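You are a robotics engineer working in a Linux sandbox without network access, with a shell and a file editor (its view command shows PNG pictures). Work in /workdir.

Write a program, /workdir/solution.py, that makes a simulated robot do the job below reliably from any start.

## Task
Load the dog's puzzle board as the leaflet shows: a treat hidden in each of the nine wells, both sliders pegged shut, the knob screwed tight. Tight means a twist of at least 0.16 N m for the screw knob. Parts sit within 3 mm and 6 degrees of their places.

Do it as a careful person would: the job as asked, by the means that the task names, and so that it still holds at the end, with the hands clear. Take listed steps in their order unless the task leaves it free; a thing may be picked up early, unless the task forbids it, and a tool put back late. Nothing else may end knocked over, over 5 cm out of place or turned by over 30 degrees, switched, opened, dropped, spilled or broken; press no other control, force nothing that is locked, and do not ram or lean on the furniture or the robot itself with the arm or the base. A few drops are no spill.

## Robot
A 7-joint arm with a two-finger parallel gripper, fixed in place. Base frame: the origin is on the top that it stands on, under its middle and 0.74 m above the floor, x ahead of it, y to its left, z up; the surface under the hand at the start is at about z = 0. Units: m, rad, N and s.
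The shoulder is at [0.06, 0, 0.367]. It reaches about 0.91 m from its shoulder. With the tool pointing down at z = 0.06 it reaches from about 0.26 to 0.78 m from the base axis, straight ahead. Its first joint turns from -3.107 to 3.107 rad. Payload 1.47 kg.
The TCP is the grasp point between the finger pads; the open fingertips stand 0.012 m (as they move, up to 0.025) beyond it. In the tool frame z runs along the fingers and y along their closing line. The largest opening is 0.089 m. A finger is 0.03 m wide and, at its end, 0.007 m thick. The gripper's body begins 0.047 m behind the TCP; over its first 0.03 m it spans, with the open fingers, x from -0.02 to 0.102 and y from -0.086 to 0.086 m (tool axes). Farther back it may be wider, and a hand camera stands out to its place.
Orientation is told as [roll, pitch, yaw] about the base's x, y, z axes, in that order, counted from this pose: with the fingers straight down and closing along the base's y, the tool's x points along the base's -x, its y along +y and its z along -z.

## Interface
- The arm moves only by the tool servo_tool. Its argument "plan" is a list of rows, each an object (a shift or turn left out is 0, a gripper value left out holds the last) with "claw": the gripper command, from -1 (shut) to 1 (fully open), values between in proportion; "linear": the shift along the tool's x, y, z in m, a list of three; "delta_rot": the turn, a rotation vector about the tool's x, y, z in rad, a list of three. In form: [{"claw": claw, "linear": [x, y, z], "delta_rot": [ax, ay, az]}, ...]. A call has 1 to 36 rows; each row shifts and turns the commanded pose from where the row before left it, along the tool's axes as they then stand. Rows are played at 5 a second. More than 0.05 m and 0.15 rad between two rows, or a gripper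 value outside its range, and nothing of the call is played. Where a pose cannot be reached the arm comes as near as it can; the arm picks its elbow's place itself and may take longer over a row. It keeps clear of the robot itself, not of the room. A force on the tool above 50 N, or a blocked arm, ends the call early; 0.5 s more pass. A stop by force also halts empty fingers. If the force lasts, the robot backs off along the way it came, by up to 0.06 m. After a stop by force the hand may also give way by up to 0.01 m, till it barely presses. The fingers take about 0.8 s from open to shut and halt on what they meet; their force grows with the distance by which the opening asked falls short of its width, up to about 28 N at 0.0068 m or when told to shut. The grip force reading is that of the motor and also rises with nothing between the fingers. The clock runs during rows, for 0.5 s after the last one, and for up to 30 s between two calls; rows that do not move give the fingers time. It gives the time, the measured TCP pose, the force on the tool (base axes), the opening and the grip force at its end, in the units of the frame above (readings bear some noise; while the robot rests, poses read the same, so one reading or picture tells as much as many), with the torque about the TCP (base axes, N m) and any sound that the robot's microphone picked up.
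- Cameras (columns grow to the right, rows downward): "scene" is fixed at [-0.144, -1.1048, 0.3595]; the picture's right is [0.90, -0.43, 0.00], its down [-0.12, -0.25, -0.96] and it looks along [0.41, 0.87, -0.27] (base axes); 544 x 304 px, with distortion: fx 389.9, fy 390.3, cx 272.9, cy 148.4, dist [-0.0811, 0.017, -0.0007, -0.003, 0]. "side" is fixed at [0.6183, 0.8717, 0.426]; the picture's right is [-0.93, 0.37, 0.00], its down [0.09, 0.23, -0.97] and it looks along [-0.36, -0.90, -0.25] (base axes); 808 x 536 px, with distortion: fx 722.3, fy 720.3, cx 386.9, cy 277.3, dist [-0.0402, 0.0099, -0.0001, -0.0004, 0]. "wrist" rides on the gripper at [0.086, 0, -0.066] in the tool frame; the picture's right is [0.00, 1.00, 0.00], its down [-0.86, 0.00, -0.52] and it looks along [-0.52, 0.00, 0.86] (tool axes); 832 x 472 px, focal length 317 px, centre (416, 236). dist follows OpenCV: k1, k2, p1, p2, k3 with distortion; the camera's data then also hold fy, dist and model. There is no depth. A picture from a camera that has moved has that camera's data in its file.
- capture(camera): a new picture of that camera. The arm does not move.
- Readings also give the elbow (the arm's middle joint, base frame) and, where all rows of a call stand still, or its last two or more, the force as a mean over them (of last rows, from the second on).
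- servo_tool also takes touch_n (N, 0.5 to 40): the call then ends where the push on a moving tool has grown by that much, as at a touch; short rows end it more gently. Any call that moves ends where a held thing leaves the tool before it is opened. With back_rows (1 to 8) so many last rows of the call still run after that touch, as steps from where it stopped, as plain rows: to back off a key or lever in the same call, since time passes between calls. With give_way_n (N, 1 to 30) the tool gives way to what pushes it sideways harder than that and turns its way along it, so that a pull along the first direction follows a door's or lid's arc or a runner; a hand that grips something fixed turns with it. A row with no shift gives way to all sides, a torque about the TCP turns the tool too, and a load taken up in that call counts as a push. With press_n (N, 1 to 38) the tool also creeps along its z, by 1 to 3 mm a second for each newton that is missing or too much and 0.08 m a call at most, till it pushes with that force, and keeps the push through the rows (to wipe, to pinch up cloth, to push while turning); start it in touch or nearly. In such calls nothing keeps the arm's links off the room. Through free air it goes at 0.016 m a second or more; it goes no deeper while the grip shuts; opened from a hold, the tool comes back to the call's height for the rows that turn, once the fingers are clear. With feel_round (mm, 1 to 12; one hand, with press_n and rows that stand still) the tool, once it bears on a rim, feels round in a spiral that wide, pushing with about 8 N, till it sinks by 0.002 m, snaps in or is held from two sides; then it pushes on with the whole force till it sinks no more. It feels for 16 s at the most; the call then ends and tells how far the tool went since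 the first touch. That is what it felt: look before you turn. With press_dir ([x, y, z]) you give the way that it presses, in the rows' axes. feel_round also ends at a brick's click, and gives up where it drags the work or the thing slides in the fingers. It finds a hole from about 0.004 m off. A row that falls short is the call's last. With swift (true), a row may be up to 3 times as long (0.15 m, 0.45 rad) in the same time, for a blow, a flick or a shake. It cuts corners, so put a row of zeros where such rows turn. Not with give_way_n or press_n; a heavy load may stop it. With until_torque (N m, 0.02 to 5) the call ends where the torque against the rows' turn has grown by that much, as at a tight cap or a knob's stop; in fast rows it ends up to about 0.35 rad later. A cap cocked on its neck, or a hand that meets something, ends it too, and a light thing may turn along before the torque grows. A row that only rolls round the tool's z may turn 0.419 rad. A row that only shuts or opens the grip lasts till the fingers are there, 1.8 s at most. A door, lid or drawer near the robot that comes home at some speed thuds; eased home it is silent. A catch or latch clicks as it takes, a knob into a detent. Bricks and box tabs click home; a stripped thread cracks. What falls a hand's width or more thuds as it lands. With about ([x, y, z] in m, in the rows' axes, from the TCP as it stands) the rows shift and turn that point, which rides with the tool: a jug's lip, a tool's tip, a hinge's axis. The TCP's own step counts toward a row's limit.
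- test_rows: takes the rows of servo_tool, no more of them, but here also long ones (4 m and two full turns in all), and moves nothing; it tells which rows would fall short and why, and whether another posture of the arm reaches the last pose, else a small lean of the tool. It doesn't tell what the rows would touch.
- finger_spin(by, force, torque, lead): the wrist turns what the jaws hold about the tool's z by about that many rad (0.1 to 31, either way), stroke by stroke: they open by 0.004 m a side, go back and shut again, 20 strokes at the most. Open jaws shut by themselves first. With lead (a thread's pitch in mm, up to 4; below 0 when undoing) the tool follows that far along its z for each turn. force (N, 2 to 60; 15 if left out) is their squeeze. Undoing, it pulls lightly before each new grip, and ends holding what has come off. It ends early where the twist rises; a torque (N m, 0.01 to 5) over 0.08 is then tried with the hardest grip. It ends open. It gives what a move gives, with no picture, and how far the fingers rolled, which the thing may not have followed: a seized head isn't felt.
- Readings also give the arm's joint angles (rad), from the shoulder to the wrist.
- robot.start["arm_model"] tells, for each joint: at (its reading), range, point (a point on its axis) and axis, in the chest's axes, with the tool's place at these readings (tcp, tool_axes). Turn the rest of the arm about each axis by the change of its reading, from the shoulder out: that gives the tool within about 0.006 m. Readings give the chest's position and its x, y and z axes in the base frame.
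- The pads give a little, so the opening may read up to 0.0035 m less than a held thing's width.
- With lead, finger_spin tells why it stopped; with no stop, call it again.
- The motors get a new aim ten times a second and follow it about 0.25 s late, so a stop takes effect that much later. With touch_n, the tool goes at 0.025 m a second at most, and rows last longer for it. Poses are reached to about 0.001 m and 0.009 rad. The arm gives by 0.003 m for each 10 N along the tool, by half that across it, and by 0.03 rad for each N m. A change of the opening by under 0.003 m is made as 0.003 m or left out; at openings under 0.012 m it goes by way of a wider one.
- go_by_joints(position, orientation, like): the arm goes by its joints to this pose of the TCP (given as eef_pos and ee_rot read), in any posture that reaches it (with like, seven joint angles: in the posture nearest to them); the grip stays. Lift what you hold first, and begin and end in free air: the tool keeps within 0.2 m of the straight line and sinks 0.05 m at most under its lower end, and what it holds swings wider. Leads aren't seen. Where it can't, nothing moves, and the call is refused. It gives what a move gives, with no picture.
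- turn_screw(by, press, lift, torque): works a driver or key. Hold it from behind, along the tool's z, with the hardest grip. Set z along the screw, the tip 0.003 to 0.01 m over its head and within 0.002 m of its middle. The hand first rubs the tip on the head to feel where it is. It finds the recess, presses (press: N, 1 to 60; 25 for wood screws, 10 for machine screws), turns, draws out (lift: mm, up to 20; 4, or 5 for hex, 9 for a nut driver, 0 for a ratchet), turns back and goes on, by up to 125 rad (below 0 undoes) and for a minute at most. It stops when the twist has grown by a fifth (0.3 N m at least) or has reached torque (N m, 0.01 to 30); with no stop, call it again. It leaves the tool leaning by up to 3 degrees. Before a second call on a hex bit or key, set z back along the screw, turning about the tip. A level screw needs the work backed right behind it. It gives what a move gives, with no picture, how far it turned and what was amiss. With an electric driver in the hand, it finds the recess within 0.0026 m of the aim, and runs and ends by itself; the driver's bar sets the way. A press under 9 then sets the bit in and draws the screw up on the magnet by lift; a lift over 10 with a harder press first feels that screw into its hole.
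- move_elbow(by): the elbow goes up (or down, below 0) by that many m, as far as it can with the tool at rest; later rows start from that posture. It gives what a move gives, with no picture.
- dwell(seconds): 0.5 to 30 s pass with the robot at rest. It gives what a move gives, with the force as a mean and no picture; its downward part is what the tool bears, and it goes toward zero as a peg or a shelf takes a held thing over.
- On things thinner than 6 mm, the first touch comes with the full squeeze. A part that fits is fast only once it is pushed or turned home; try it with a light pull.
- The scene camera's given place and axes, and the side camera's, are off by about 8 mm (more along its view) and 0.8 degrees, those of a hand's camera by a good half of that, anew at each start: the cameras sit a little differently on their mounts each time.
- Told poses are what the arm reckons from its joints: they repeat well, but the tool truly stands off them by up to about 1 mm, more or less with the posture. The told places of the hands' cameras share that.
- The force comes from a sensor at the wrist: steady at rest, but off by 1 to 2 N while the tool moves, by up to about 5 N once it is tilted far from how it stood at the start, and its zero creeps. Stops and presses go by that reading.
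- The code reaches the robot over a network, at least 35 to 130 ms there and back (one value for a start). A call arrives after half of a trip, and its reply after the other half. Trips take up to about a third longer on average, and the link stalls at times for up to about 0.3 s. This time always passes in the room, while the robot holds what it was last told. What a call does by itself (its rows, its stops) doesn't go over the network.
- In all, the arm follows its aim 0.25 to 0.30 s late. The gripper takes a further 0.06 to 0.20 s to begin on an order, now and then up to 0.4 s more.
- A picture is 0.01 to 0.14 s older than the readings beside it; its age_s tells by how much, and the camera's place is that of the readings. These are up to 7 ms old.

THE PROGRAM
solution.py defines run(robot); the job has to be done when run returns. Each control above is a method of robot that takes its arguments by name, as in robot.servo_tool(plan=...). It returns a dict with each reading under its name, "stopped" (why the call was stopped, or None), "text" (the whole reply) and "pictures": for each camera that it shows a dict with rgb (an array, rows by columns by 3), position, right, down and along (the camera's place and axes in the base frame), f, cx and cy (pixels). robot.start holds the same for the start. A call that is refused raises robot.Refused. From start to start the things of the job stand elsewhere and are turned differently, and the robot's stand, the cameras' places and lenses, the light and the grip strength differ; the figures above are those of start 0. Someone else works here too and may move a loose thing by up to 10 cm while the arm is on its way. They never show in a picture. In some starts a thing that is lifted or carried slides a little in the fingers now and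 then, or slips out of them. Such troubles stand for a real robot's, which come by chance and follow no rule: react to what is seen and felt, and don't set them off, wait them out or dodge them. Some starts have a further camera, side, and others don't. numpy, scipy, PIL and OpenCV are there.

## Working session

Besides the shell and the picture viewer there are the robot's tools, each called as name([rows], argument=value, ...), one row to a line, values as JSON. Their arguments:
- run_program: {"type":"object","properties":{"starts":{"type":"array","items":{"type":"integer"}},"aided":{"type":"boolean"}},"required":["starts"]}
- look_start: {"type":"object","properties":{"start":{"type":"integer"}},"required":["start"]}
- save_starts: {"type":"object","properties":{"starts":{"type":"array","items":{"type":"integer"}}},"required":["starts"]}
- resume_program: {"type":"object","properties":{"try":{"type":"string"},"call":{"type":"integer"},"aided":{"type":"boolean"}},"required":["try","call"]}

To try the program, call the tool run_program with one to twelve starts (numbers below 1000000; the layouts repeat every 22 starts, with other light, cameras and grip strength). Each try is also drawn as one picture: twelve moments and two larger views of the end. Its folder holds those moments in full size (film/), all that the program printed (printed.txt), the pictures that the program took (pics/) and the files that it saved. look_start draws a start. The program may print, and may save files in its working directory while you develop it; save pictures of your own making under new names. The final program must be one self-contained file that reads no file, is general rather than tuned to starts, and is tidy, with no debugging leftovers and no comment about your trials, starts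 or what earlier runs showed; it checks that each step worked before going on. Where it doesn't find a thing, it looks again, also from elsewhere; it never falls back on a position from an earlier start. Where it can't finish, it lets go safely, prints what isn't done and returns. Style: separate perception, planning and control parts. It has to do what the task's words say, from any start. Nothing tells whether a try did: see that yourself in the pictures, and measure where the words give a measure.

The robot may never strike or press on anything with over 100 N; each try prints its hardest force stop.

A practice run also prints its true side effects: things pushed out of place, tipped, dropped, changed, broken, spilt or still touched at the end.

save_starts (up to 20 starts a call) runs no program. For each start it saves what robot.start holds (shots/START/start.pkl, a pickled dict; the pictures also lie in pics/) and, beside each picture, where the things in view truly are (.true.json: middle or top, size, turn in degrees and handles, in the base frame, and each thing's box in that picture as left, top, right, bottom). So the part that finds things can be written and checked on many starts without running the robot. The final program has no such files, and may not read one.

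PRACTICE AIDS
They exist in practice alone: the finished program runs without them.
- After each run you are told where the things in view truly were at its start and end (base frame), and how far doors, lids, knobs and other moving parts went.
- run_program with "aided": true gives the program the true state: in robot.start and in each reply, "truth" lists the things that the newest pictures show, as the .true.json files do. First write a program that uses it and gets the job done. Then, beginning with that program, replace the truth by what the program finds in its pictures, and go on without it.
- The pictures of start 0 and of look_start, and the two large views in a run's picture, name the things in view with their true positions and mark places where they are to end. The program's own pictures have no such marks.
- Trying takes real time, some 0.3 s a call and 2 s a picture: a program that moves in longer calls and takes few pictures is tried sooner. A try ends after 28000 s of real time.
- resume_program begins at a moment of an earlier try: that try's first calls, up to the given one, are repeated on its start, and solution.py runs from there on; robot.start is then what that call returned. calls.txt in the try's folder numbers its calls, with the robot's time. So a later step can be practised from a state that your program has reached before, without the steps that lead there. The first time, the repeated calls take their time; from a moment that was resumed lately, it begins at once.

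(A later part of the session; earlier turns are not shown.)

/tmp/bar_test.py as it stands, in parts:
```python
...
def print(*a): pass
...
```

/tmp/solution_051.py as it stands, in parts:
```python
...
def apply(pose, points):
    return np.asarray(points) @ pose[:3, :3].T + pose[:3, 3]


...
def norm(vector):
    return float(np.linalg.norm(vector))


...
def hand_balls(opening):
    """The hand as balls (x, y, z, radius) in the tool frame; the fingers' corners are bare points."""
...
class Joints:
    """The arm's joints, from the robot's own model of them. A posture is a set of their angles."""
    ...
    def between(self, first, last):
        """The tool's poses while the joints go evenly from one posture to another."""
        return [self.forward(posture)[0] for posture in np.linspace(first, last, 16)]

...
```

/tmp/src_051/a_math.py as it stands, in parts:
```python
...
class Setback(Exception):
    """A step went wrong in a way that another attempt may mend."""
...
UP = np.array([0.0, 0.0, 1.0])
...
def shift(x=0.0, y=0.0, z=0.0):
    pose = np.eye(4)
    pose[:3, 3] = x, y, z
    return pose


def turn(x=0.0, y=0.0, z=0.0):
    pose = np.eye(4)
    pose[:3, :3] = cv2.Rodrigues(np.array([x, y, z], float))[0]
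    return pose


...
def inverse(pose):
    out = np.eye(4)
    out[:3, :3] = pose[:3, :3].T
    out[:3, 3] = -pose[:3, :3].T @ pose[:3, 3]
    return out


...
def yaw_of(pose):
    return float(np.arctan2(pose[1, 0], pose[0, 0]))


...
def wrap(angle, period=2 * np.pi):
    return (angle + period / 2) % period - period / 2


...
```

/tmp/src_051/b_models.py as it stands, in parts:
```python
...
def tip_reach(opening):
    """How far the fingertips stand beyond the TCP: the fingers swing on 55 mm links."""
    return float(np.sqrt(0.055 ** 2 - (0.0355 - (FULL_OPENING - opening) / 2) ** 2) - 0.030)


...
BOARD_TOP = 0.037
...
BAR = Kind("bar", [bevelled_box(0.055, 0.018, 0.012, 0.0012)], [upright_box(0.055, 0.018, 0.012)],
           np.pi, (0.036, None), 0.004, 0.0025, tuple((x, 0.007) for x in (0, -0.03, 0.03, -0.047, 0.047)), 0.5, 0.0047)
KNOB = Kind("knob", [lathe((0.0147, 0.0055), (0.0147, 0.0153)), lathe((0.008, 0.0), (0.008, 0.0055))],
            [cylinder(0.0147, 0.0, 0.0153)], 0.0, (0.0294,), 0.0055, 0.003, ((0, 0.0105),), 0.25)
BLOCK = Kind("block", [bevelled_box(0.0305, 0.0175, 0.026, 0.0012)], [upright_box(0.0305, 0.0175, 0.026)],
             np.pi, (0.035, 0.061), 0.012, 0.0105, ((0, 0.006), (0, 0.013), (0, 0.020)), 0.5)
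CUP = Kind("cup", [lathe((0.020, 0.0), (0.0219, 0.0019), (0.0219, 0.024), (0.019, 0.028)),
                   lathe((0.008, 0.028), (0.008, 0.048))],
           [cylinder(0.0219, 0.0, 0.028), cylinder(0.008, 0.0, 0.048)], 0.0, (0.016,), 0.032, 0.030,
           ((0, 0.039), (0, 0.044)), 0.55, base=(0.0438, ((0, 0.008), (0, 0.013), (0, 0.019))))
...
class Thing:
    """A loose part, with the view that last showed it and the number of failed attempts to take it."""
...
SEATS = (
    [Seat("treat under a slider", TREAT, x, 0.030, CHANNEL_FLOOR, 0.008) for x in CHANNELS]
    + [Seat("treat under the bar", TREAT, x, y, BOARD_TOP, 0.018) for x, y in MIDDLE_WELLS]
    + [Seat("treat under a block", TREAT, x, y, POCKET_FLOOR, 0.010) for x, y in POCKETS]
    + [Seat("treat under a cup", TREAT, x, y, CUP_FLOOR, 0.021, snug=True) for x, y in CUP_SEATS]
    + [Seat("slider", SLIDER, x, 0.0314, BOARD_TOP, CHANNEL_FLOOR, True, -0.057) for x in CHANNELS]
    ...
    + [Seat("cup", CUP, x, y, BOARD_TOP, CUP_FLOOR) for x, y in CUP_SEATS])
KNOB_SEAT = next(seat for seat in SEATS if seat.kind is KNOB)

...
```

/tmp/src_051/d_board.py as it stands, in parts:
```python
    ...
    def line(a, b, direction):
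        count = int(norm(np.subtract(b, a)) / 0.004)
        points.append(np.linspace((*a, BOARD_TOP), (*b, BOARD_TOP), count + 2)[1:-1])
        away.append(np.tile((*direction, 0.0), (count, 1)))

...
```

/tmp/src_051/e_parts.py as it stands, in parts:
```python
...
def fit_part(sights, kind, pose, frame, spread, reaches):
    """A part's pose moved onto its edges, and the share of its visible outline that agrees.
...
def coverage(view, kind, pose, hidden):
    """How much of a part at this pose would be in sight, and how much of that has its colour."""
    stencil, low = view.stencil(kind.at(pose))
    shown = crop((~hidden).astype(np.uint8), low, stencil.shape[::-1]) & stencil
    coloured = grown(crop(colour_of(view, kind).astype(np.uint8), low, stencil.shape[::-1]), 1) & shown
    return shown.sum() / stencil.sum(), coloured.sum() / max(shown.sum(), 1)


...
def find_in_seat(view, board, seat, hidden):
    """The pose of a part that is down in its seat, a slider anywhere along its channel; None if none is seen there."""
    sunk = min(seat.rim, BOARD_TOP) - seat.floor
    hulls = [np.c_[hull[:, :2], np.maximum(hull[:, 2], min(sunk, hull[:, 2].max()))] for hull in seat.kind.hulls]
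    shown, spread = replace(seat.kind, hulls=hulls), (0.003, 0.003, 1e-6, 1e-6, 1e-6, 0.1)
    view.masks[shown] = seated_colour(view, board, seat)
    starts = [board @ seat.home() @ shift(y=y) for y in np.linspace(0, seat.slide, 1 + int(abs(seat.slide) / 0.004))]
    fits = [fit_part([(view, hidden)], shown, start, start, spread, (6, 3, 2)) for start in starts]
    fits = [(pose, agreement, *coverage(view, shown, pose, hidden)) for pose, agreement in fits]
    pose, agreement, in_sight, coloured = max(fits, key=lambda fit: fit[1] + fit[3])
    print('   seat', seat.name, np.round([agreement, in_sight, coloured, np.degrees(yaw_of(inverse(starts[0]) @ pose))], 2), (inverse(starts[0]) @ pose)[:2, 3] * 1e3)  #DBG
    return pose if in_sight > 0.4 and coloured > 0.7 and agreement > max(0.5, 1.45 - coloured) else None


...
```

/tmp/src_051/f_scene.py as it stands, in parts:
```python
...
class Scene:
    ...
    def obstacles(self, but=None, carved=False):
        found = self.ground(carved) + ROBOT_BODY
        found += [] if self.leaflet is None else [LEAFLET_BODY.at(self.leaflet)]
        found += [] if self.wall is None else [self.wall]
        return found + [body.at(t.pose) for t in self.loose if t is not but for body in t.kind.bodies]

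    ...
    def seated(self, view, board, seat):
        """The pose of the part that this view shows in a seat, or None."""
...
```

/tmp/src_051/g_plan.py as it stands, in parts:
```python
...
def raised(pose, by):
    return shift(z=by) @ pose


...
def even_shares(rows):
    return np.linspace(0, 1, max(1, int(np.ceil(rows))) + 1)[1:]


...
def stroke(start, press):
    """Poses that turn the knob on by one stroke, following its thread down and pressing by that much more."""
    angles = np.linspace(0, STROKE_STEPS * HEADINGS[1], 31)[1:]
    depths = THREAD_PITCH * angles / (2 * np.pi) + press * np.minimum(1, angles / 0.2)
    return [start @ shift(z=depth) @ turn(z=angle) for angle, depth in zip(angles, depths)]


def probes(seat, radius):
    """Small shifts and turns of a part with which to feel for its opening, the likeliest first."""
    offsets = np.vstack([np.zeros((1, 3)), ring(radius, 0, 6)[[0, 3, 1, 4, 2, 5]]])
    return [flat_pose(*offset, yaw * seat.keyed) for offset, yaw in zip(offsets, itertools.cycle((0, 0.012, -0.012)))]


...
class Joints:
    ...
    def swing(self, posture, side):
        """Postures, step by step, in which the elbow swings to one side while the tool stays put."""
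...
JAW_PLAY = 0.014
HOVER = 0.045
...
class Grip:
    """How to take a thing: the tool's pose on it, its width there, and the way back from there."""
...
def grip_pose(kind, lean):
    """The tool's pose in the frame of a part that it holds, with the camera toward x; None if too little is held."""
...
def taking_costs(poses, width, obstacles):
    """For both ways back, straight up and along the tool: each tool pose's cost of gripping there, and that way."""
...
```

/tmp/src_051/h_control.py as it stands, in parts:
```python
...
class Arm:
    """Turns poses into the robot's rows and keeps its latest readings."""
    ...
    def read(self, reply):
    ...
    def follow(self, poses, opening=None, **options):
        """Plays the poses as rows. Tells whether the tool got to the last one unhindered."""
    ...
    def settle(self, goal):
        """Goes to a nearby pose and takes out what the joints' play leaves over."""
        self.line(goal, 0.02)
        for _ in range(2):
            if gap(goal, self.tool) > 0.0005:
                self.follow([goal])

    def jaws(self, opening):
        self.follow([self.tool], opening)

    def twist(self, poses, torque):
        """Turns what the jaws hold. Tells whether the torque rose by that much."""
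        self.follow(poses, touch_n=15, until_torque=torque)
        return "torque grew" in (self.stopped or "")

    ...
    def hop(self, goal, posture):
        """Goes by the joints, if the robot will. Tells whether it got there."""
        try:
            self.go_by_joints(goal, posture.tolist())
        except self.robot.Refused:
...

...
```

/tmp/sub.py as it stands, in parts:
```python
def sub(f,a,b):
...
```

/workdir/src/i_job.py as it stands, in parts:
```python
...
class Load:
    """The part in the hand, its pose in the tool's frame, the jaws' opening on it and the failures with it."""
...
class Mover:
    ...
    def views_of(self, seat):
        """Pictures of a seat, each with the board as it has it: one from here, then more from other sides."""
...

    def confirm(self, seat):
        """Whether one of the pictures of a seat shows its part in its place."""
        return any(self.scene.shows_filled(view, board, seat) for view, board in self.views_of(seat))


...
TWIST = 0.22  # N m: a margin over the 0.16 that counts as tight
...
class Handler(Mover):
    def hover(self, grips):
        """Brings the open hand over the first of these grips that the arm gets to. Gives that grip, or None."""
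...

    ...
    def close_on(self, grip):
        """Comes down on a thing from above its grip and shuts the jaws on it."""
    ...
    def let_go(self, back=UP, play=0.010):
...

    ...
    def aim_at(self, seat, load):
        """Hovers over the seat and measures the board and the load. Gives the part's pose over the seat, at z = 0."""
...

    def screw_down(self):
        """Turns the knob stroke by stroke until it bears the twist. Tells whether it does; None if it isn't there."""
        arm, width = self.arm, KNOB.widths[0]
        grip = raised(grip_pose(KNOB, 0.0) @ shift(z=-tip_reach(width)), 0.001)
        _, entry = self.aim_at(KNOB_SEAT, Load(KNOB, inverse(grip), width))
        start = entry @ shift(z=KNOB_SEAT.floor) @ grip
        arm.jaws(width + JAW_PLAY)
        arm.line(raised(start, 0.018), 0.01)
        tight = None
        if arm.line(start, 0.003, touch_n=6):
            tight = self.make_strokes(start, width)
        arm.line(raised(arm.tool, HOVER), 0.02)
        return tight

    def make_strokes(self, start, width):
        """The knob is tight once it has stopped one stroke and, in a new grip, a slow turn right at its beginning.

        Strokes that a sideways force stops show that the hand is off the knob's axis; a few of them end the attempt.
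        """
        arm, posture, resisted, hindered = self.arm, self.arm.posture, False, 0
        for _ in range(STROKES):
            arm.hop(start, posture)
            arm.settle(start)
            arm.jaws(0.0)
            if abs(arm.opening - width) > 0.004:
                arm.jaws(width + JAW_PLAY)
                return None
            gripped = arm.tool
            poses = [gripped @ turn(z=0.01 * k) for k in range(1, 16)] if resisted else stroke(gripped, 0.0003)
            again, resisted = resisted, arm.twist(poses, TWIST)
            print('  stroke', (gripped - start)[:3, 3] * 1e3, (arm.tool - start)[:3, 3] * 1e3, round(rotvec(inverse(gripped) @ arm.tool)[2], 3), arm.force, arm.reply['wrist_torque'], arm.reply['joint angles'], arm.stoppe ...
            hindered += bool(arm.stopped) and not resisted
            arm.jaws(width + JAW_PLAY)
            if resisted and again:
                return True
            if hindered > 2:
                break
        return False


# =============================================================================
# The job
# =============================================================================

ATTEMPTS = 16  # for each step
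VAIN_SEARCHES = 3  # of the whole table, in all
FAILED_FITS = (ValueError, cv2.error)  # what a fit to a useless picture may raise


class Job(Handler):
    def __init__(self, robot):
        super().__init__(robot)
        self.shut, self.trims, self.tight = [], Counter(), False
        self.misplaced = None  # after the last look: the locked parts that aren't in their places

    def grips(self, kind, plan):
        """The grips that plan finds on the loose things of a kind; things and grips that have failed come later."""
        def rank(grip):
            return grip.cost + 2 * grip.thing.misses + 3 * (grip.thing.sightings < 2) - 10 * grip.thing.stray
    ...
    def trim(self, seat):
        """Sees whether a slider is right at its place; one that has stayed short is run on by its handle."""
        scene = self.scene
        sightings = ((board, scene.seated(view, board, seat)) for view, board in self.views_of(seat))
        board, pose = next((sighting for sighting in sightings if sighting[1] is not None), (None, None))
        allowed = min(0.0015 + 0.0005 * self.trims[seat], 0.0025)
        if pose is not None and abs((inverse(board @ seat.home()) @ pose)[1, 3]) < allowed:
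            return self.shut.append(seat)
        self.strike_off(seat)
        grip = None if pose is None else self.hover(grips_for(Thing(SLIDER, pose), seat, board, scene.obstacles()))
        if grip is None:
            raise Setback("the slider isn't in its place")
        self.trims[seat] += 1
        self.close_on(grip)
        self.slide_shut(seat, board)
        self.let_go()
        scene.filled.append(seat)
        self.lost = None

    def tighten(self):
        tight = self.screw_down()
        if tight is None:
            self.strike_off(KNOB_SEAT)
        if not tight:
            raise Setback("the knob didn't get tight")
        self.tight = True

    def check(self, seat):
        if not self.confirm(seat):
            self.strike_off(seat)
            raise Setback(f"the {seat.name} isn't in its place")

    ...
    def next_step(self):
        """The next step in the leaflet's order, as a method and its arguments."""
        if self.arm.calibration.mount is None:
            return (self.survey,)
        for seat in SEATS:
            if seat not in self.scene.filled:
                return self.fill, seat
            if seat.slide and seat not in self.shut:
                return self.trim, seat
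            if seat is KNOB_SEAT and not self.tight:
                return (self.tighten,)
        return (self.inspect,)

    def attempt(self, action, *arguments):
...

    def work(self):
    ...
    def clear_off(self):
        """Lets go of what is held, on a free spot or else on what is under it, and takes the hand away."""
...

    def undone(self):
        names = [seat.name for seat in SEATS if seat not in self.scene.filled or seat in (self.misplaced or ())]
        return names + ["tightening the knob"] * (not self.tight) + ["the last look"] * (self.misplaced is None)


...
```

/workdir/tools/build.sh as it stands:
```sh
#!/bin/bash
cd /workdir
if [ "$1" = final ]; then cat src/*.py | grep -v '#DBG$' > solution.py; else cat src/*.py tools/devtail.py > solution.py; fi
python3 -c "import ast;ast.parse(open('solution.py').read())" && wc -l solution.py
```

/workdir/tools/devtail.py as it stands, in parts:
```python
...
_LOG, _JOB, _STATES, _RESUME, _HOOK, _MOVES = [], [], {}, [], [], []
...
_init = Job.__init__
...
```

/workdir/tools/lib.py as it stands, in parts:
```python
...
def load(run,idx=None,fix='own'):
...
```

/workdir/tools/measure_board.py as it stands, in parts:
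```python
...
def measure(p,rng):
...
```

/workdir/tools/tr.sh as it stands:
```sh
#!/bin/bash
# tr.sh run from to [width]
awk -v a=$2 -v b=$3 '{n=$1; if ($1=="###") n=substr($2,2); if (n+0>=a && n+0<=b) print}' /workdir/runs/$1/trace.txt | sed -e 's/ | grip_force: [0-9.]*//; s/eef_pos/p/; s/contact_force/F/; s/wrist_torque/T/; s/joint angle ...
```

```bash
cd /workdir && cat > /tmp/sag.py <<'E'
import pickle,glob,numpy as np,importlib.util
spec=importlib.util.spec_from_file_location('s','/tmp/solution_051.py'); S=importlib.util.module_from_spec(spec); import sys; sys.modules['s']=S; spec.loader.exec_module(S)
np.set_printoptions(precision=1,suppress=True,linewidth=200)
for r in sorted(glob.glob('/workdir/runs/04[456]_start*')):
    m,s=pickle.load(open(r+'/moves.pkl','rb')); J=S.Joints(s); out=[]
    for a in m:
        if a['name']=='go_by_joints' and abs(a['q1'][6]-a['q0'][6])>0.9 and a['p1'][0][2]<0.09:
            P=np.array(J.between(np.array(a['q0']),np.array(a['q1'])))
            tips=np.array([S.apply(p,S.hand_balls(0.043)[6:11*4:4,:3]) for p in P])
            z=tips[:,:,2].min(1)
            out.append(((z.min()-z[-1])*1e3, np.linalg.norm(P[:,:2,3]-P[-1,:2,3],axis=1).max()*1e3, np.abs(np.array(a['q1'])-a['q0'])[:6].max()*10, a['p1'][0][2]*1e3))
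    if out: out=np.array(out); print(r[-4:], int(r[-4:])%22, len(out), 'sag',out[:,0].min().round(1),'side',out[:,1].max().round(1),'dq',(out[:,2].max()/10).round(2),'z',out[:,3].min().round(1),out[:,3].max().round(1))
E
python3 /tmp/sag.py
```

```text
2012 10 22 sag -1.2 side 2.1 dq 0.14 z 79.3 80.4
2014 12 23 sag -2.0 side 2.4 dq 0.35 z 79.3 80.3
2015 13 21 sag -1.1 side 2.3 dq 0.48 z 79.5 80.2
2016 14 23 sag -3.1 side 2.7 dq 0.38 z 78.8 79.8
2017 15 23 sag -1.6 side 2.7 dq 0.35 z 79.7 80.6
2019 17 23 sag -1.5 side 1.3 dq 0.35 z 79.8 80.5
2020 18 23 sag -1.4 side 2.9 dq 0.34 z 79.2 80.3
2021 19 23 sag -1.4 side 2.8 dq 0.34 z 79.3 80.3
2011 9 23 sag -2.7 side 2.8 dq 0.36 z 79.4 80.2
2013 11 20 sag -1.8 side 2.8 dq 0.18 z 79.3 80.2
2018 16 23 sag -1.8 side 2.7 dq 0.35 z 79.8 81.0
2031 7 23 sag -3.5 side 3.5 dq 0.35 z 79.1 80.2
2032 8 22 sag -1.2 side 2.4 dq 0.1 z 79.3 80.1
2033 9 23 sag -3.4 side 3.1 dq 0.37 z 79.5 80.6
2034 10 23 sag -1.8 side 1.6 dq 0.11 z 79.5 80.4
2035 11 22 sag -1.4 side 2.6 dq 0.18 z 79.4 80.3
2036 12 23 sag -1.7 side 1.8 dq 0.34 z 79.9 80.9
2037 13 23 sag -1.3 side 1.6 dq 0.24 z 79.7 80.7
2038 14 23 sag -3.6 side 2.5 dq 0.37 z 79.7 80.6
2039 15 23 sag -2.3 side 2.1 dq 0.32 z 79.5 80.6
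2040 16 23 sag -1.7 side 1.8 dq 0.34 z 79.6 80.7
2042 18 23 sag -1.5 side 1.8 dq 0.33 z 79.4 80.5
2043 19 23 sag -1.9 side 2.7 dq 0.35 z 79.4 80.3
2044 20 22 sag -1.2 side 1.8 dq 0.35 z 79.4 80.4
2045 21 23 sag -0.8 side 2.8 dq 0.33 z 79.2 80.1
2046 0 23 sag -1.4 side 2.0 dq 0.34 z 79.4 80.5
2047 1 23 sag -2.2 side 1.8 dq 0.18 z 79.4 80.4
2048 2 23 sag 0.0 side 2.9 dq 0.36 z 79.2 80.4
2049 3 23 sag -2.0 side 3.2 dq 0.33 z 79.5 80.3
2050 4 23 sag -1.5 side 2.5 dq 0.26 z 79.5 80.2
2051 5 23 sag -1.4 side 1.4 dq 0.44 z 79.6 80.4
```

```bash
cd /workdir && for r in runs/04[456]_start*; do grep "seat bar" $r/log.txt | sed -n '1p;$p' | sed 's/.*seat bar \[ *//; s/\].*//' | awk '{printf "%s ", $4}'; echo -n "| "; done; echo
cat > dev.py <<'E'
def _run(robot):
    arm=Arm(robot); start=arm.tool; posture=arm.posture; width=0.0294
    def bar():
        p=robot.capture(camera='wrist')['pictures']['wrist']
        hsv=cv2.cvtColor(p['rgb'],cv2.COLOR_RGB2HSV); m=(hsv[...,1]>150)&(hsv[...,0]>6)&(hsv[...,0]<16)&(hsv[...,2]>110)
        v,u=np.nonzero(m); d=np.array(p['along'])+np.outer((u-p['cx'])/p['f'],p['right'])+np.outer((v-p['cy'])/p['f'],p['down'])
        q=(p['position']+d*((0.049-p['position'][2])/d[:,2])[:,None])[:,:2]-start[:2,3]; q=q[np.linalg.norm(q,axis=1)<0.058]
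        z=(q[:,0]+1j*q[:,1]); z=z[np.abs(z)>0.04]
        return round(np.degrees(np.angle((z**2).sum()))/2)
    for k in range(13):
        q=arm.posture; arm.hop(start,posture); F=arm.force; st=arm.stopped
        P=np.array(arm.joints.between(q,arm.posture)); z=np.array([apply(p,hand_balls(0.043)[6:44,:3][hand_balls(0.043)[6:44,3]==0])[:,2].min() for p in P])
        arm.settle(start); a=bar(); arm.jaws(0.0); arm.twist(stroke(arm.tool,0.0003),TWIST); arm.jaws(width+JAW_PLAY)
        _b.print(k,'sag %.1f low %.1f'%((z.min()-z[-1])*1e3,z.min()*1e3),'after hop',a,F,st,'after stroke',bar())
E
tools/build.sh
```

```text
0.08 0.08 | -0.01 0.08 | -0.38 -0.33 | -0.34 -0.37 | -0.37 0.38 | 0.38 0.36 | -0.38 1.73 | | -0.22 0.55 | -0.05 0. | 0.01 0.03 | 1.08 1.08 | -0.31 -0.59 | -0.07 -0.06 | -0.22 -0.53 | -0.18 -0.08 | -0. 0.32 | -0.23 -0.42 | -0.22 0.66 | -0.29 -0.41 | 0.16 0.12 | 0.57 0.7 | 0.17 0.05 | 0.03 -0.05 | 0.44 0.28 | -0.46 -0.46 | 0.11 0.04 | -0.04 -0.2 | -0.19 1.54 | 0.06 0.08 | -0. -0.04 | -0.27 -0.42 | -0.06 -0.25 | -0.06 -1.12 | 0.26 0.23 | -0.08 0.83 | 
2723 solution.py
```

resume_program(try="051_start3010", call=338, aided=true)

```text
start 3010: the program ran to its end; ended at 623 s after 99 calls; force stops 0; side effects: none; picture: runs/053_start3010/film.png
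truly, at the start (base frame, m): puzzle board middle [0.307, -0.168, 0.031], turned -78.0 degrees; liver treat middle [0.21, 0.231, 0.012], turned -114.0 degrees; liver treat middle [0.2, 0.186, 0.012], turned -97.0 degrees; liver treat middle [0.19, 0.141, 0.012], turned -103.0 degrees; liver treat middle [0.255, 0.221, 0.012], turned -109.0 degrees; liver treat middle [0.245, 0.176, 0.012], turned -92.0 degrees; liver treat middle [0.235, 0.131, 0.012], turned -98.0 degrees; liver treat middle [0.3, 0.211, 0.012], turned -104.0 degrees; liver treat middle [0.29, 0.166, 0.012], turned -110.0 degrees; liver treat middle [0.28, 0.121, 0.012], turned -93.0 degrees; cover cup middle [0.344, -0.398, 0.024], turned 3.0 degrees; cover cup middle [0.48, -0.441, 0.024], turned 2.0 degrees; cover cup middle [0.376, -0.469, 0.024], turned -35.0 degrees; bone block middle [0.268, -0.408, 0.013], turned -92.0 degrees; bone block middle [0.293, -0.491, 0.013], turned -80.0 degrees; slider lid middle [0.097, -0.276, 0.016], turned -59.0 degrees
truly, at the end (base frame, m): puzzle board middle [0.307, -0.168, 0.031], turned -78.0 degrees; liver treat middle [0.309, -0.038, 0.016], turned 176.0 degrees; liver treat middle [0.387, -0.217, 0.029], turned -124.0 degrees; liver treat middle [0.371, -0.154, 0.029], turned -124.0 degrees; liver treat middle [0.363, -0.284, 0.016], turned 101.0 degrees; liver treat middle [0.357, -0.091, 0.029], turned 178.0 degrees; liver treat middle [0.25, -0.226, 0.018], turned -137.0 degrees; liver treat middle [0.295, -0.133, 0.026], turned 147.0 degrees; liver treat middle [0.31, -0.204, 0.026], turned 147.0 degrees; liver treat middle [0.231, -0.138, 0.018], turned -123.0 degrees; cover cup middle [0.344, -0.398, 0.024], turned 3.0 degrees; cover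 cup middle [0.48, -0.441, 0.024], turned 2.0 degrees; cover cup middle [0.376, -0.469, 0.024], turned -35.0 degrees; bone block middle [0.268, -0.408, 0.013], turned -92.0 degrees; bone block middle [0.293, -0.491, 0.013], turned -80.0 degrees; slider lid middle [0.365, -0.284, 0.043], turned 12.0 degrees
0 sag -0.6 low 55.9 after hop -80 [-0.4  0.3  0. ] None after stroke -73
1 sag -1.0 low 54.6 after hop -80 [-0.5  0.3 -0.2] None after stroke -71
2 sag -0.9 low 54.5 after hop -78 [-0.5  0.1 -0.1] None after stroke -71
3 sag -0.6 low 55.8 after hop -78 [-0.4  0.1 -0.3] None after stroke -71
4 sag -0.3 low 55.7 after hop -78 [-0.1  0.3 -0.3] None after stroke -71
5 sag -0.9 low 55.1 after hop -78 [-0.6  0.4 -0.1] None after stroke -71
6 sag -0.6 low 55.8 after hop -78 [-0.2  0.3 -0.2] None after stroke -71
7 sag -0.3 low 55.5 after hop -78 [-0.3  0.4 -0.2] None after stroke -71
8 sag -1.5 low 54.8 after hop -78 [-0.2  0.2 -0.1] None after stroke -71
9 sag -1.0 low 54.9 after hop -78 [-0.2  0.2 -0.2] None after stroke -71
10 sag -0.3 low 55.5 after hop -78 [-0.3  0.  -0.3] None after stroke -71
11 sag -0.6 low 55.2 after hop -78 [-0.5  0.2 -0.3] None after stroke -71
12 sag -0.6 low 55.2 after hop -78 [-0.2  0.2 -0.3] None after stroke -71
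real 305 cpu 1
```

```bash
cd /workdir && sed -n 482,530p src/g_plan.py; sed -n 1,8p src/a_math.py | head -20; grep -n "^def wrap" -A4 src/a_math.py; grep -n "^def raised" -A4 src/*.py
```

```text
            taking, backs = costs.min(0), ways[costs.argmin(0), range(len(poses))]
            if np.isfinite(taking).any() or kind is TREAT and not within_reach:
                giving = giving_costs(seat, board, grip, width, obstacles)
                within_reach |= price >= 0 and giving.min() < 6
                for (step, askew), pose, cost, back in zip(headings, poses, taking, backs):
                    cost += min(giving[(step + more) % 24] for more in seat.turns())
                    found.append(Grip(thing, pose, width, back, cost + 2.5 * price + 5 * width + 3 * abs(askew)))
    return sorted((grip for grip in found if np.isfinite(grip.cost)), key=lambda grip: grip.cost)


def best_turn(seat, board, held, width, obstacles):
    """The turn of a held part in its seat that suits the arm best, or None."""
    costs = giving_costs(seat, board, inverse(held), width, obstacles)
    best = min(seat.turns(), key=lambda step: costs[step])
    return HEADINGS[best] if np.isfinite(costs[best]) else None


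def standing_lean(kind, lean):
    """For a part held at this lean: the tool's lean that stands it upright, else on its side, and a cost."""
    options = [(np.inf, 0.0)]
    for rest, slack in ((0, kind.steady), (np.pi / 2, 0.3), (-np.pi / 2, 0.3)):
        wanted = wrap(lean - rest)
        possible = float(np.clip(wanted, *LEAN_LIMITS))
        if abs(wanted - possible) <= slack:
            options.append((7 * abs(rest) + 4 * abs(wanted - possible) + abs(possible), possible))
    return min(options)[::-1]


def standing_pose(kind, held):
    """The tool's pose, camera toward x, that sets a held part down at the origin."""
    tool = hand_pose((0, 0, 0), 0, standing_lean(kind, hand_angles(inverse(held))[1])[0])
    corners = apply(tool @ held, kind.corners)
    return shift(*-corners[:, :2].mean(0), -corners[:, 2].min()) @ tool


def pinch_grips(kind, width, pinches):
    """Tool poses all round these pinches in a part's x-z plane, and what each is worth for setting it upright."""
    pads = itertools.product((0, -0.005, 0.005, -0.01, 0.01, -0.0125, 0.0125), (0.009, 0.005, 0.0025))
    choices = list(itertools.product(HEADINGS - np.pi, pinches, pads))
    poses = np.array([hand_pose((u, 0, z), 0, lean) @ shift(x, 0, depth - tip_reach(width))
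                      for lean, (u, z), (x, depth) in choices])
    lean, u, z, x, depth = np.array([(lean, *pinch, *pad) for lean, pinch, pad in choices]).T
    prices = np.array([standing_lean(kind, angle)[1] for angle in lean]) + 20 * abs(u) + 100 * abs(x) + 0.004 / depth
    prices += 150 * (z - 0.009) * (kind is TREAT) - 60 * z * np.cos(lean) * (kind is BLOCK)
    return poses[np.isfinite(prices)], prices[np.isfinite(prices)]


def repeats(thing, grips):
    """For each grip, how many of those that have failed on a thing were turned to within 0.2 rad of it."""
"""Loads the dog's treat puzzle in the order that its leaflet shows.

Parts of this file: geometry, models, perception, planning, control, the job.
Poses are 4 x 4 matrices in the base frame; units are m, rad and N.
"""
import itertools
from collections import Counter
from dataclasses import dataclass, field, replace
77:def wrap(angle, period=2 * np.pi):
78-    return (angle + period / 2) % period - period / 2
79-
80-
81-def norm(vector):
src/g_plan.py:39:def raised(pose, by):
src/g_plan.py-40-    return shift(z=by) @ pose
src/g_plan.py-41-
src/g_plan.py-42-
src/g_plan.py-43-def arm_chain(poses):
```

```bash
cd /workdir && python3 - <<'E'
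exec(open('/tmp/sub.py').read())
sub('b_models.py','KNOB_SEAT = next(seat for seat in SEATS if seat.kind is KNOB)','BAR_SEAT, KNOB_SEAT = (next(seat for seat in SEATS if seat.kind is kind) for kind in (BAR, KNOB))')
sub('e_parts.py','''    """The pose of a part that is down in its seat, a slider anywhere along its channel; None if none is seen there."""
''','''    """The pose of a part that is down in its seat; None if none is seen there.

    A slider may be anywhere along its channel, and the bar at any turn on its post.
    """
    def evidence(pose):
        in_sight, coloured = coverage(view, shown, pose, hidden)
        return in_sight * (coloured - 0.5)

''')
sub('e_parts.py','''    fits = [fit_part([(view, hidden)], shown, start, start, spread, (6, 3, 2)) for start in starts]
''','''    if seat.kind is BAR:
        starts.append(max((starts[0] @ turn(z=angle) for angle in np.radians(np.arange(-90, 90, 2))), key=evidence))
    fits = [fit_part([(view, hidden)], shown, start, start, spread, (6, 3, 2)) for start in starts]
''')
sub('g_plan.py','''def best_turn(seat, board, held, width, obstacles):''','''def swinging_grips(bar, angle, obstacles):
    """The grips on either end of the bar that can swing it round its post by this angle, the best first."""
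    width, found = BAR.widths[0], []
    higher = [o for o in obstacles if o.top > BOARD_TOP + BAR.height + 0.001]
    for x, heading in itertools.product((-0.037, 0.037), (0, np.pi)):
        pose = shift(x=x) @ turn(z=heading) @ grip_pose(BAR, 0.0) @ shift(z=-tip_reach(width))
        upward, _ = taking_costs(np.array(swing(bar.pose, pose, angle)), width, higher)[0]
        found.append(Grip(bar, pose, width, UP, upward.max()))
    return sorted((grip for grip in found if np.isfinite(grip.cost)), key=lambda grip: grip.cost)


def best_turn(seat, board, held, width, obstacles):''')
sub('g_plan.py','''def probes(seat, radius):''','''def swing(pivot, grip, angle):
    """Poses that turn a part by an angle about the z axis of its pose, given the tool's pose in that frame."""
    return [pivot @ turn(z=angle * share) @ grip for share in np.r_[0, even_shares(abs(angle) / 0.05)]]


def probes(seat, radius):''')
sub('i_job.py','''    def confirm(self, seat):''','''    def measure(self, seat):
        """The board and the part in a seat as the first picture that shows both has them; else two Nones."""
        sightings = ((board, self.scene.seated(view, board, seat)) for view, board in self.views_of(seat))
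        return next((sighting for sighting in sightings if sighting[1] is not None), (None, None))

    def confirm(self, seat):''')
sub('i_job.py','''        sightings = ((board, scene.seated(view, board, seat)) for view, board in self.views_of(seat))
        board, pose = next((sighting for sighting in sightings if sighting[1] is not None), (None, None))
        allowed''','''        board, pose = self.measure(seat)
        allowed''')
between('i_job.py','    def screw_down(self):','    def make_strokes','''    def at_knob(self, action):
        """Brings the open jaws down round the knob for an action. Gives what that tells; None if they met something."""
        arm, width = self.arm, KNOB.widths[0]
        grip = raised(grip_pose(KNOB, 0.0) @ shift(z=-tip_reach(width)), 0.001)
        _, entry = self.aim_at(KNOB_SEAT, Load(KNOB, inverse(grip), width))
        start = entry @ shift(z=KNOB_SEAT.floor) @ grip
        arm.jaws(width + JAW_PLAY)
        arm.line(raised(start, 0.018), 0.01)
        outcome = action(start, width) if arm.line(start, 0.003, touch_n=6) else None
        arm.line(raised(arm.tool, HOVER), 0.02)
        return outcome

''')
sub('i_job.py','''    def make_strokes(self, start, width):
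        """The knob is tight once it has stopped one stroke and, in a new grip, a slow turn right at its beginning.

        Strokes that a sideways force stops show that the hand is off the knob's axis; a few of them end the attempt.
        """''','''    def screw_down(self, start, width):
        """Turns the knob stroke by stroke until it bears the twist. Tells whether it does; None if it isn't there.

        It is tight once it has stopped one stroke and, in a new grip, a slow turn right at its beginning.
        Strokes that a sideways force stops show that the hand is off the knob's axis; a few of them end the attempt.
        """''')
sub('i_job.py','''            if hindered > 2:
                break
        return False
''','''            if hindered > 2:
                break
        return False

    def loosen(self, start, width):
        """Turns the knob back by one stroke, which frees the bar. Tells whether it did."""
        arm, poses = self.arm, stroke(start, 0.0)
        arm.settle(poses[-1])
        arm.jaws(0.0)
        turned = abs(arm.opening - width) < 0.004 and arm.follow(poses[::-1], touch_n=15)
        arm.jaws(width + JAW_PLAY)
        return turned

    def swing_bar(self, bar, angle):
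        """Takes the bar by one end and swings it round its post."""
        grip = self.hover(swinging_grips(bar, angle, self.scene.obstacles()))
        if grip is None:
            raise Setback("no way to the bar")
        self.close_on(grip)
        self.arm.follow(swing(bar.pose, grip.pose, angle), touch_n=8)
        print('  swung', np.degrees(angle), self.arm.force, self.arm.stopped)  #DBG
        self.let_go()
''')
sub('i_job.py','tight = self.screw_down()','tight = self.at_knob(self.screw_down)')
sub('i_job.py','''    def check(self, seat):''','''    def bar_skew(self):
        """The bar as it is seen now, and the angle by which it is off the board's length; 0 if it isn't seen."""
        board, pose = self.measure(BAR_SEAT)
        return Thing(BAR, pose), 0.0 if pose is None else wrap(yaw_of(inverse(board) @ pose), BAR.period)

    def square_bar(self):
        """Sees whether the tight knob holds the bar over its wells; one that has swung round is freed and put right."""
        self.square = abs(self.bar_skew()[1]) < MAX_SKEW
        if self.square:
            return
        self.tight = False
        if not self.at_knob(self.loosen):
            raise Setback("the knob didn't come loose")
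        bar, skew = self.bar_skew()
        if skew:
            self.swing_bar(bar, -skew)
        raise Setback("the bar had swung round")

    def check(self, seat):''')
sub('i_job.py','self.shut, self.trims, self.tight = [], Counter(), False','self.shut, self.trims, self.tight, self.square = [], Counter(), False, False')
sub('i_job.py','''            if seat is KNOB_SEAT and not self.tight:
                return (self.tighten,)
''','''            if seat is KNOB_SEAT and not (self.tight and self.square):
                return (self.square_bar if self.tight else self.tighten,)
''')
sub('i_job.py','''        return names + ["tightening the knob"] * (not self.tight) + ["the last look"] * (self.misplaced is None)''','''        names += ["tightening the knob"] * (not self.tight) + ["the bar's turn"] * (not self.square)
        return names + ["the last look"] * (self.misplaced is None)''')
sub('i_job.py','VAIN_SEARCHES = 3','MAX_SKEW = 0.07  # rad, of the bar\nVAIN_SEARCHES = 3')
E
grep -n "def swing\b\|def swing(" src/*.py
cat > dev.py <<'E'
def _run(robot):
    job=Job(robot)
    job.attempt(job.survey)
    job.scene.filled=list(SEATS[:15]); job.shut=[s for s in SEATS if s.slide]; job.tight=True
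    job.scene.loose=[t for t in job.scene.loose if t.kind in (BLOCK,CUP)]
    job.work(); job.clear_off()
    print(f"Not done: {', '.join(job.undone())}." if job.undone() else "Done: the board is loaded.")
_init2=Job.__init__
def _plain(self,robot):
    _init(self,robot); _JOB.append(self)
Job.__init__=_plain
E
tools/build.sh
```

```text
src/g_plan.py:223:def swing(pivot, grip, angle):
src/g_plan.py:280:    def swing(self, posture, side):
2790 solution.py
```

resume_program(try="051_start3010", call=479, aided=true)

```text
start 3010: the program ran to its end; ended at 998 s after 177 calls; force stops 0; side effects: none; picture: runs/054_start3010/film.png
truly, at the start (base frame, m): puzzle board middle [0.307, -0.168, 0.031], turned -78.0 degrees; liver treat middle [0.21, 0.231, 0.012], turned -114.0 degrees; liver treat middle [0.2, 0.186, 0.012], turned -97.0 degrees; liver treat middle [0.19, 0.141, 0.012], turned -103.0 degrees; liver treat middle [0.255, 0.221, 0.012], turned -109.0 degrees; liver treat middle [0.245, 0.176, 0.012], turned -92.0 degrees; liver treat middle [0.235, 0.131, 0.012], turned -98.0 degrees; liver treat middle [0.3, 0.211, 0.012], turned -104.0 degrees; liver treat middle [0.29, 0.166, 0.012], turned -110.0 degrees; liver treat middle [0.28, 0.121, 0.012], turned -93.0 degrees; cover cup middle [0.344, -0.398, 0.024], turned 3.0 degrees; cover cup middle [0.48, -0.441, 0.024], turned 2.0 degrees; cover cup middle [0.376, -0.469, 0.024], turned -35.0 degrees; bone block middle [0.268, -0.408, 0.013], turned -92.0 degrees; bone block middle [0.293, -0.491, 0.013], turned -80.0 degrees; slider lid middle [0.097, -0.276, 0.016], turned -59.0 degrees
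truly, at the end (base frame, m): puzzle board middle [0.307, -0.168, 0.031], turned -78.0 degrees; liver treat middle [0.387, -0.217, 0.029], turned -124.0 degrees; liver treat middle [0.371, -0.154, 0.029], turned -124.0 degrees; liver treat middle [0.357, -0.091, 0.029], turned 178.0 degrees; liver treat middle [0.25, -0.226, 0.018], turned -137.0 degrees; cover cup middle [0.371, -0.153, 0.05], turned 46.0 degrees; cover cup middle [0.385, -0.216, 0.05], turned -6.0 degrees; cover cup middle [0.358, -0.091, 0.05], turned 7.0 degrees; bone block middle [0.25, -0.226, 0.042], turned -78.0 degrees; bone block middle [0.231, -0.138, 0.042], turned -77.0 degrees; slider lid middle [0.365, -0.284, 0.043], turned 12.0 degrees; locking peg middle [0.278, -0.046, 0.036], turned 73.0 degrees; slider lid middle [0.311, -0.038, 0.043], turned 12.0 degrees; locking peg middle [0.331, -0.292, 0.036], turned 83.0 degrees; swivel bar middle [0.303, -0.168, 0.043], turned 102.0 degrees; screw knob middle [0.303, -0.169, 0.059], turned 78.0 degrees
[61 p12] Setback: the bar had swung round.
[177 p31] Done: the board is loaded.
real 277 cpu 11
```

```bash
cd /workdir && cut -c1-200 runs/054_start3010/log.txt | sed -n '1,26p'; grep "seat bar\|seat knob" runs/054_start3010/log.txt | tail -3; tools/tr.sh 054_start3010 40 62 230
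```

```text
[25 p6] calibrated [1.632 1.178 2.369] [0.981 1.    1.032] [1.258 0.279 0.867 0.588 0.497 0.659]
[32 p8] loose [3, 2, 0, 0, 0, 0, 0]
[32 p8] square_bar
[33 p9]    seat bar [ 0.73  0.82  0.63 41.9 ] [-0.927  0.372]
[39 p10]    seat bar [ 0.93  0.8   1.   41.87] [-0.457  0.173]
[43 p11]   aim [ 0.307 -0.167 -0.   ] -77.72 swivel 0.81 [-0.276, -0.014, -0.337, 2.866, -0.014, 0.288, -0.81]
[52 p12]    seat bar [ 0.97  0.79  1.   41.91] [-0.449  0.158]
[58 p12]   gripped 0.0359 27.5 [-0.507 -0.003  0.081]
[59 p12]   swung -41.91461604621862 [0.1 1.1 3.2] None
[61 p12] Setback: the bar had swung round.
[62 p12] tighten
[67 p13]   aim [ 0.308 -0.167 -0.   ] -77.7 swivel 0.82 [-0.276, -0.009, -0.332, 2.862, -0.01, 0.286, -0.812]
[76 p13]   stroke [-0.062  0.09   0.405] [0.538 0.89  0.005] 1.478 [-0.5  2.1  2.4] [0.0, 0.0, -0.23] [-0.01, 0.143, -0.496, 2.845, 0.38, 0.187, 0.387] stopped in row 29: the torque grew by the amount
[82 p13]   stroke [-0.262 -0.01   0.605] [0.138 0.19  0.705] 0.14 [-0.3  0.5 -0.2] [-0.02, -0.06, -0.02] [-0.3, 0.122, -0.258, 2.854, 0.192, 0.173, -0.827] stopped in row 15: the torque grew by the am
[85 p13] square_bar
[86 p14]    seat bar [0.96 0.83 1.   0.1 ] [-0.616 -0.387]
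[86 p14] fill ('block', -0.045)
[90 p15]   take [ 0.293 -0.49   0.   ] off 0.9 1 swivel/lean -0.25 -0.15 [-1.056, 0.712, -0.099, 1.752, 0.138, 0.829, 0.147]
[93 p15]   gripped 0.0348 27.5 [-0.014 -0.962 -0.644]
[97 p16]    held block 0.0 0.81 [ 0.247  0.051 -0.058] [-0.001  0.112 -0.01 ]
[97 p16]   aim [ 0.307 -0.166 -0.   ] -77.66 swivel -0.68 [-0.677, -0.065, -0.023, 2.997, 0.269, 0.342, 0.401]
[99 p16]   down [ 0.653  0.089 -0.103] True [-0.4 -0.6  0.6]
[102 p17]    seat block [0.82 1.   0.99 0.31] [0.414 0.316]
[102 p17] fill ('block', 0.045)
[105 p18]   take [ 0.269 -0.407  0.   ] off 0.7 1 swivel/lean -0.53 -0.15 [-0.92, 0.508, -0.201, 2.14, 0.288, 0.656, 0.286]
[108 p18]   gripped 0.0348 27.6 [ 0.484  0.564 -0.22 ]
[86 p14]    seat bar [0.96 0.83 1.   0.1 ] [-0.616 -0.387]
[170 p30]    seat bar [0.98 0.82 1.   0.12] [-0.552 -0.406]
[170 p30]    seat knob [ 1.    1.    0.99 -0.27] [-0.082 -0.243]
40 test_rows {'plan': 7} -> every row is in reach
41 {'plan': 7} -> p: [0.3027,-0.1693,0.108] | r: [0.0,0.002,-2.93] | F: [-0.2,0.2,-0.1] | T: [-0.02,-0.03,0.0] | o: 0.0887 | J: [-0.278,-0.017,-0.337,2.869,-0.019,0.288,-0.808]
42 go_by_joints {'position': [0.30339020247507753,-0.16880568788445363,0.10811789473822954],'orientation': [0.0,0.0020000000000000018,-2.9299999999999997],'like': [-0.48814547566772104,-0.016201651008702984,-0.12347286473857563,2.
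43 capture {'camera': 'wrist'} -> pic 11 None
### [43 p11]   aim [ 0.307 -0.167 -0.   ] -77.72 swivel 0.81 [-0.276,-0.014,-0.337,2.866,-0.014,0.288,-0.81]
44 {'plan': 1,'claw': -0.02} -> p: [0.3038,-0.1683,0.1078] | r: [0.0,0.002,-2.93] | F: [-0.4,0.4,-0.2] | T: [-0.06,-0.06,0.0] | o: 0.0435 | J: [-0.274,-0.014,-0.335,2.868,-0.016,0.288,-0.806]
45 {'plan': 2} -> p: [0.3025,-0.1698,0.0983] | r: [0.0,0.0,-2.93] | F: [-0.2,0.4,-0.1] | T: [-0.06,-0.05,0.0] | o: 0.0435 | J: [-0.271,0.031,-0.328,2.866,0.044,0.246,-0.853]
46 {'plan': 8,'touch_n': 6} -> p: [0.3027,-0.1687,0.0802] | r: [0.0,0.002,-2.922] | F: [-0.2,0.1,-0.1] | T: [-0.02,-0.02,0.01] | o: 0.0435 | J: [-0.297,0.122,-0.262,2.855,0.192,0.169,-0.963]
47 {'plan': 15} -> p: [0.303,-0.1686,0.0802] | r: [-0.005,0.002,1.786] | F: [-0.3,0.1,-0.3] | T: [-0.01,-0.05,-0.01] | o: 0.0435 | J: [0.003,0.143,-0.504,2.847,0.415,0.18,0.45]
48 {'plan': 1,'claw': -1.0} -> p: [0.3032,-0.1684,0.0803] | r: [-0.005,0.002,1.787] | F: [0.3,0.6,0.8] | T: [-0.01,-0.01,-0.01] | o: 0.0296 | J: [0.005,0.143,-0.506,2.847,0.414,0.18,0.452]
49 {'plan': 30,'touch_n': 15} -> p: [0.3034,-0.1685,0.0806] | r: [0.004,-0.002,-2.986] | F: [-0.1,4.3,5.4] | T: [-0.12,-0.03,-0.02] | o: 0.03 | J: [-0.302,0.122,-0.258,2.854,0.161,0.171,-0.871]
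50 {'plan': 1,'claw': -0.02} -> p: [0.3033,-0.1685,0.0806] | r: [0.004,-0.003,-2.988] | F: [-0.1,0.3,-0.1] | T: [-0.04,-0.01,-0.01] | o: 0.0441 | J: [-0.3,0.122,-0.26,2.855,0.159,0.171,-0.867]
51 {'plan': 4} -> p: [0.3024,-0.169,0.1243] | r: [0.004,-0.003,-2.988] | F: [-0.6,0.5,-0.6] | T: [-0.06,-0.09,-0.01] | o: 0.0441 | J: [-0.288,-0.098,-0.344,2.869,-0.105,0.365,-0.686]
52 capture {'camera': 'wrist'} -> pic 12 None
### [52 p12]    seat bar [ 0.97  0.79  1.   41.91] [-0.449  0.158]
53 test_rows {'plan': 7} -> every row is in reach
54 go_by_joints {'position': [0.30315190635419653,-0.16871275403617195,0.12460411540615231],'orientation': [0.002990674532729054,-0.0012024329639910292,-2.9891600544305117],'like': [-0.48661022656017844,-0.09368378921259828,-0.130
55 {'plan': 7,'claw': 0.12} -> p: [0.3338,-0.1892,0.1107] | r: [0.002,0.0,2.518] | F: [-0.2,0.0,-0.1] | T: [0.0,-0.03,-0.01] | o: 0.05 | J: [-0.403,0.066,-0.192,2.744,0.035,0.333,-0.005]
56 {'plan': 3} -> p: [0.3333,-0.19,0.0812] | r: [-0.003,0.002,2.515] | F: [-0.4,0.7,-0.2] | T: [-0.1,-0.06,0.0] | o: 0.05 | J: [-0.503,0.187,-0.087,2.735,0.091,0.22,-0.051]
57 {'plan': 7,'touch_n': 6} -> p: [0.3335,-0.1902,0.0652] | r: [-0.003,0.002,2.515] | F: [-0.3,0.2,-0.1] | T: [-0.03,-0.05,-0.01] | o: 0.0496 | J: [-0.52,0.257,-0.063,2.723,0.12,0.162,-0.072]
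58 {'plan': 1,'claw': -1.0} -> p: [0.3335,-0.1902,0.0653] | r: [-0.003,0.002,2.515] | F: [-0.2,0.2,0.5] | T: [-0.03,-0.03,-0.01] | o: 0.0359 | J: [-0.518,0.255,-0.063,2.723,0.119,0.162,-0.072]
### [58 p12]   gripped 0.0359 27.5 [-0.507 -0.003  0.081]
59 {'plan': 16,'touch_n': 8} -> p: [0.3108,-0.2046,0.0654] | r: [-0.002,0.001,1.789] | F: [0.1,1.1,3.2] | T: [-0.01,-0.11,0.02] | o: 0.0359 | J: [-0.408,0.248,-0.199,2.747,0.323,0.157,0.431]
### [59 p12]   swung -41.91461604621862 [0.1 1.1 3.2] None
60 {'plan': 1,'claw': 0.03} -> p: [0.3108,-0.2046,0.0642] | r: [-0.002,0.001,1.789] | F: [-0.5,0.3,-0.3] | T: [-0.03,-0.08,0.0] | o: 0.046 | J: [-0.414,0.253,-0.194,2.745,0.326,0.154,0.428]
61 {'plan': 4} -> p: [0.3106,-0.2053,0.1147] | r: [-0.003,0.001,1.789] | F: [-0.5,0.2,-0.4] | T: [-0.02,-0.08,-0.01] | o: 0.046 | J: [-0.291,0.028,-0.387,2.775,0.037,0.337,0.639]
### [61 p12] Setback: the bar had swung round.
62 go_by_joints {'position': [0.3113519063541965,-0.20501275403617195,0.11500411540615231],'orientation': [-0.0029999999999998916,0.0009999999999998899,1.789],'like': [-0.6112399922394958,0.02590537602549971,-0.07251712419737362,2
### [62 p12] tighten
```

```bash
cd /workdir && cat > /tmp/ends.py <<'E'
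import sys,cv2,glob,numpy as np
ims=[]
for r in sys.argv[1:]:
    fs=sorted(glob.glob(f'/workdir/runs/{r}/pics/*_wrist.png'),key=lambda f:int(f.split('/')[-1].split('_')[0]))
    im=cv2.imread(fs[-1]); hsv=cv2.cvtColor(im,cv2.COLOR_BGR2HSV)
    im=im[30:400,170:660].copy(); cv2.putText(im,r[-4:],(3,20),0,.7,(0,0,255),2); ims.append(im)
while len(ims)%3: ims.append(ims[0]*0)
cv2.imwrite('/tmp/a.png',np.vstack([np.hstack(ims[i:i+3]) for i in range(0,len(ims),3)]))
E
python3 /tmp/ends.py 051_start300{0,1,2,3,4,5,6,7,8,9} 054_start3010
```

```text
(no output)
```

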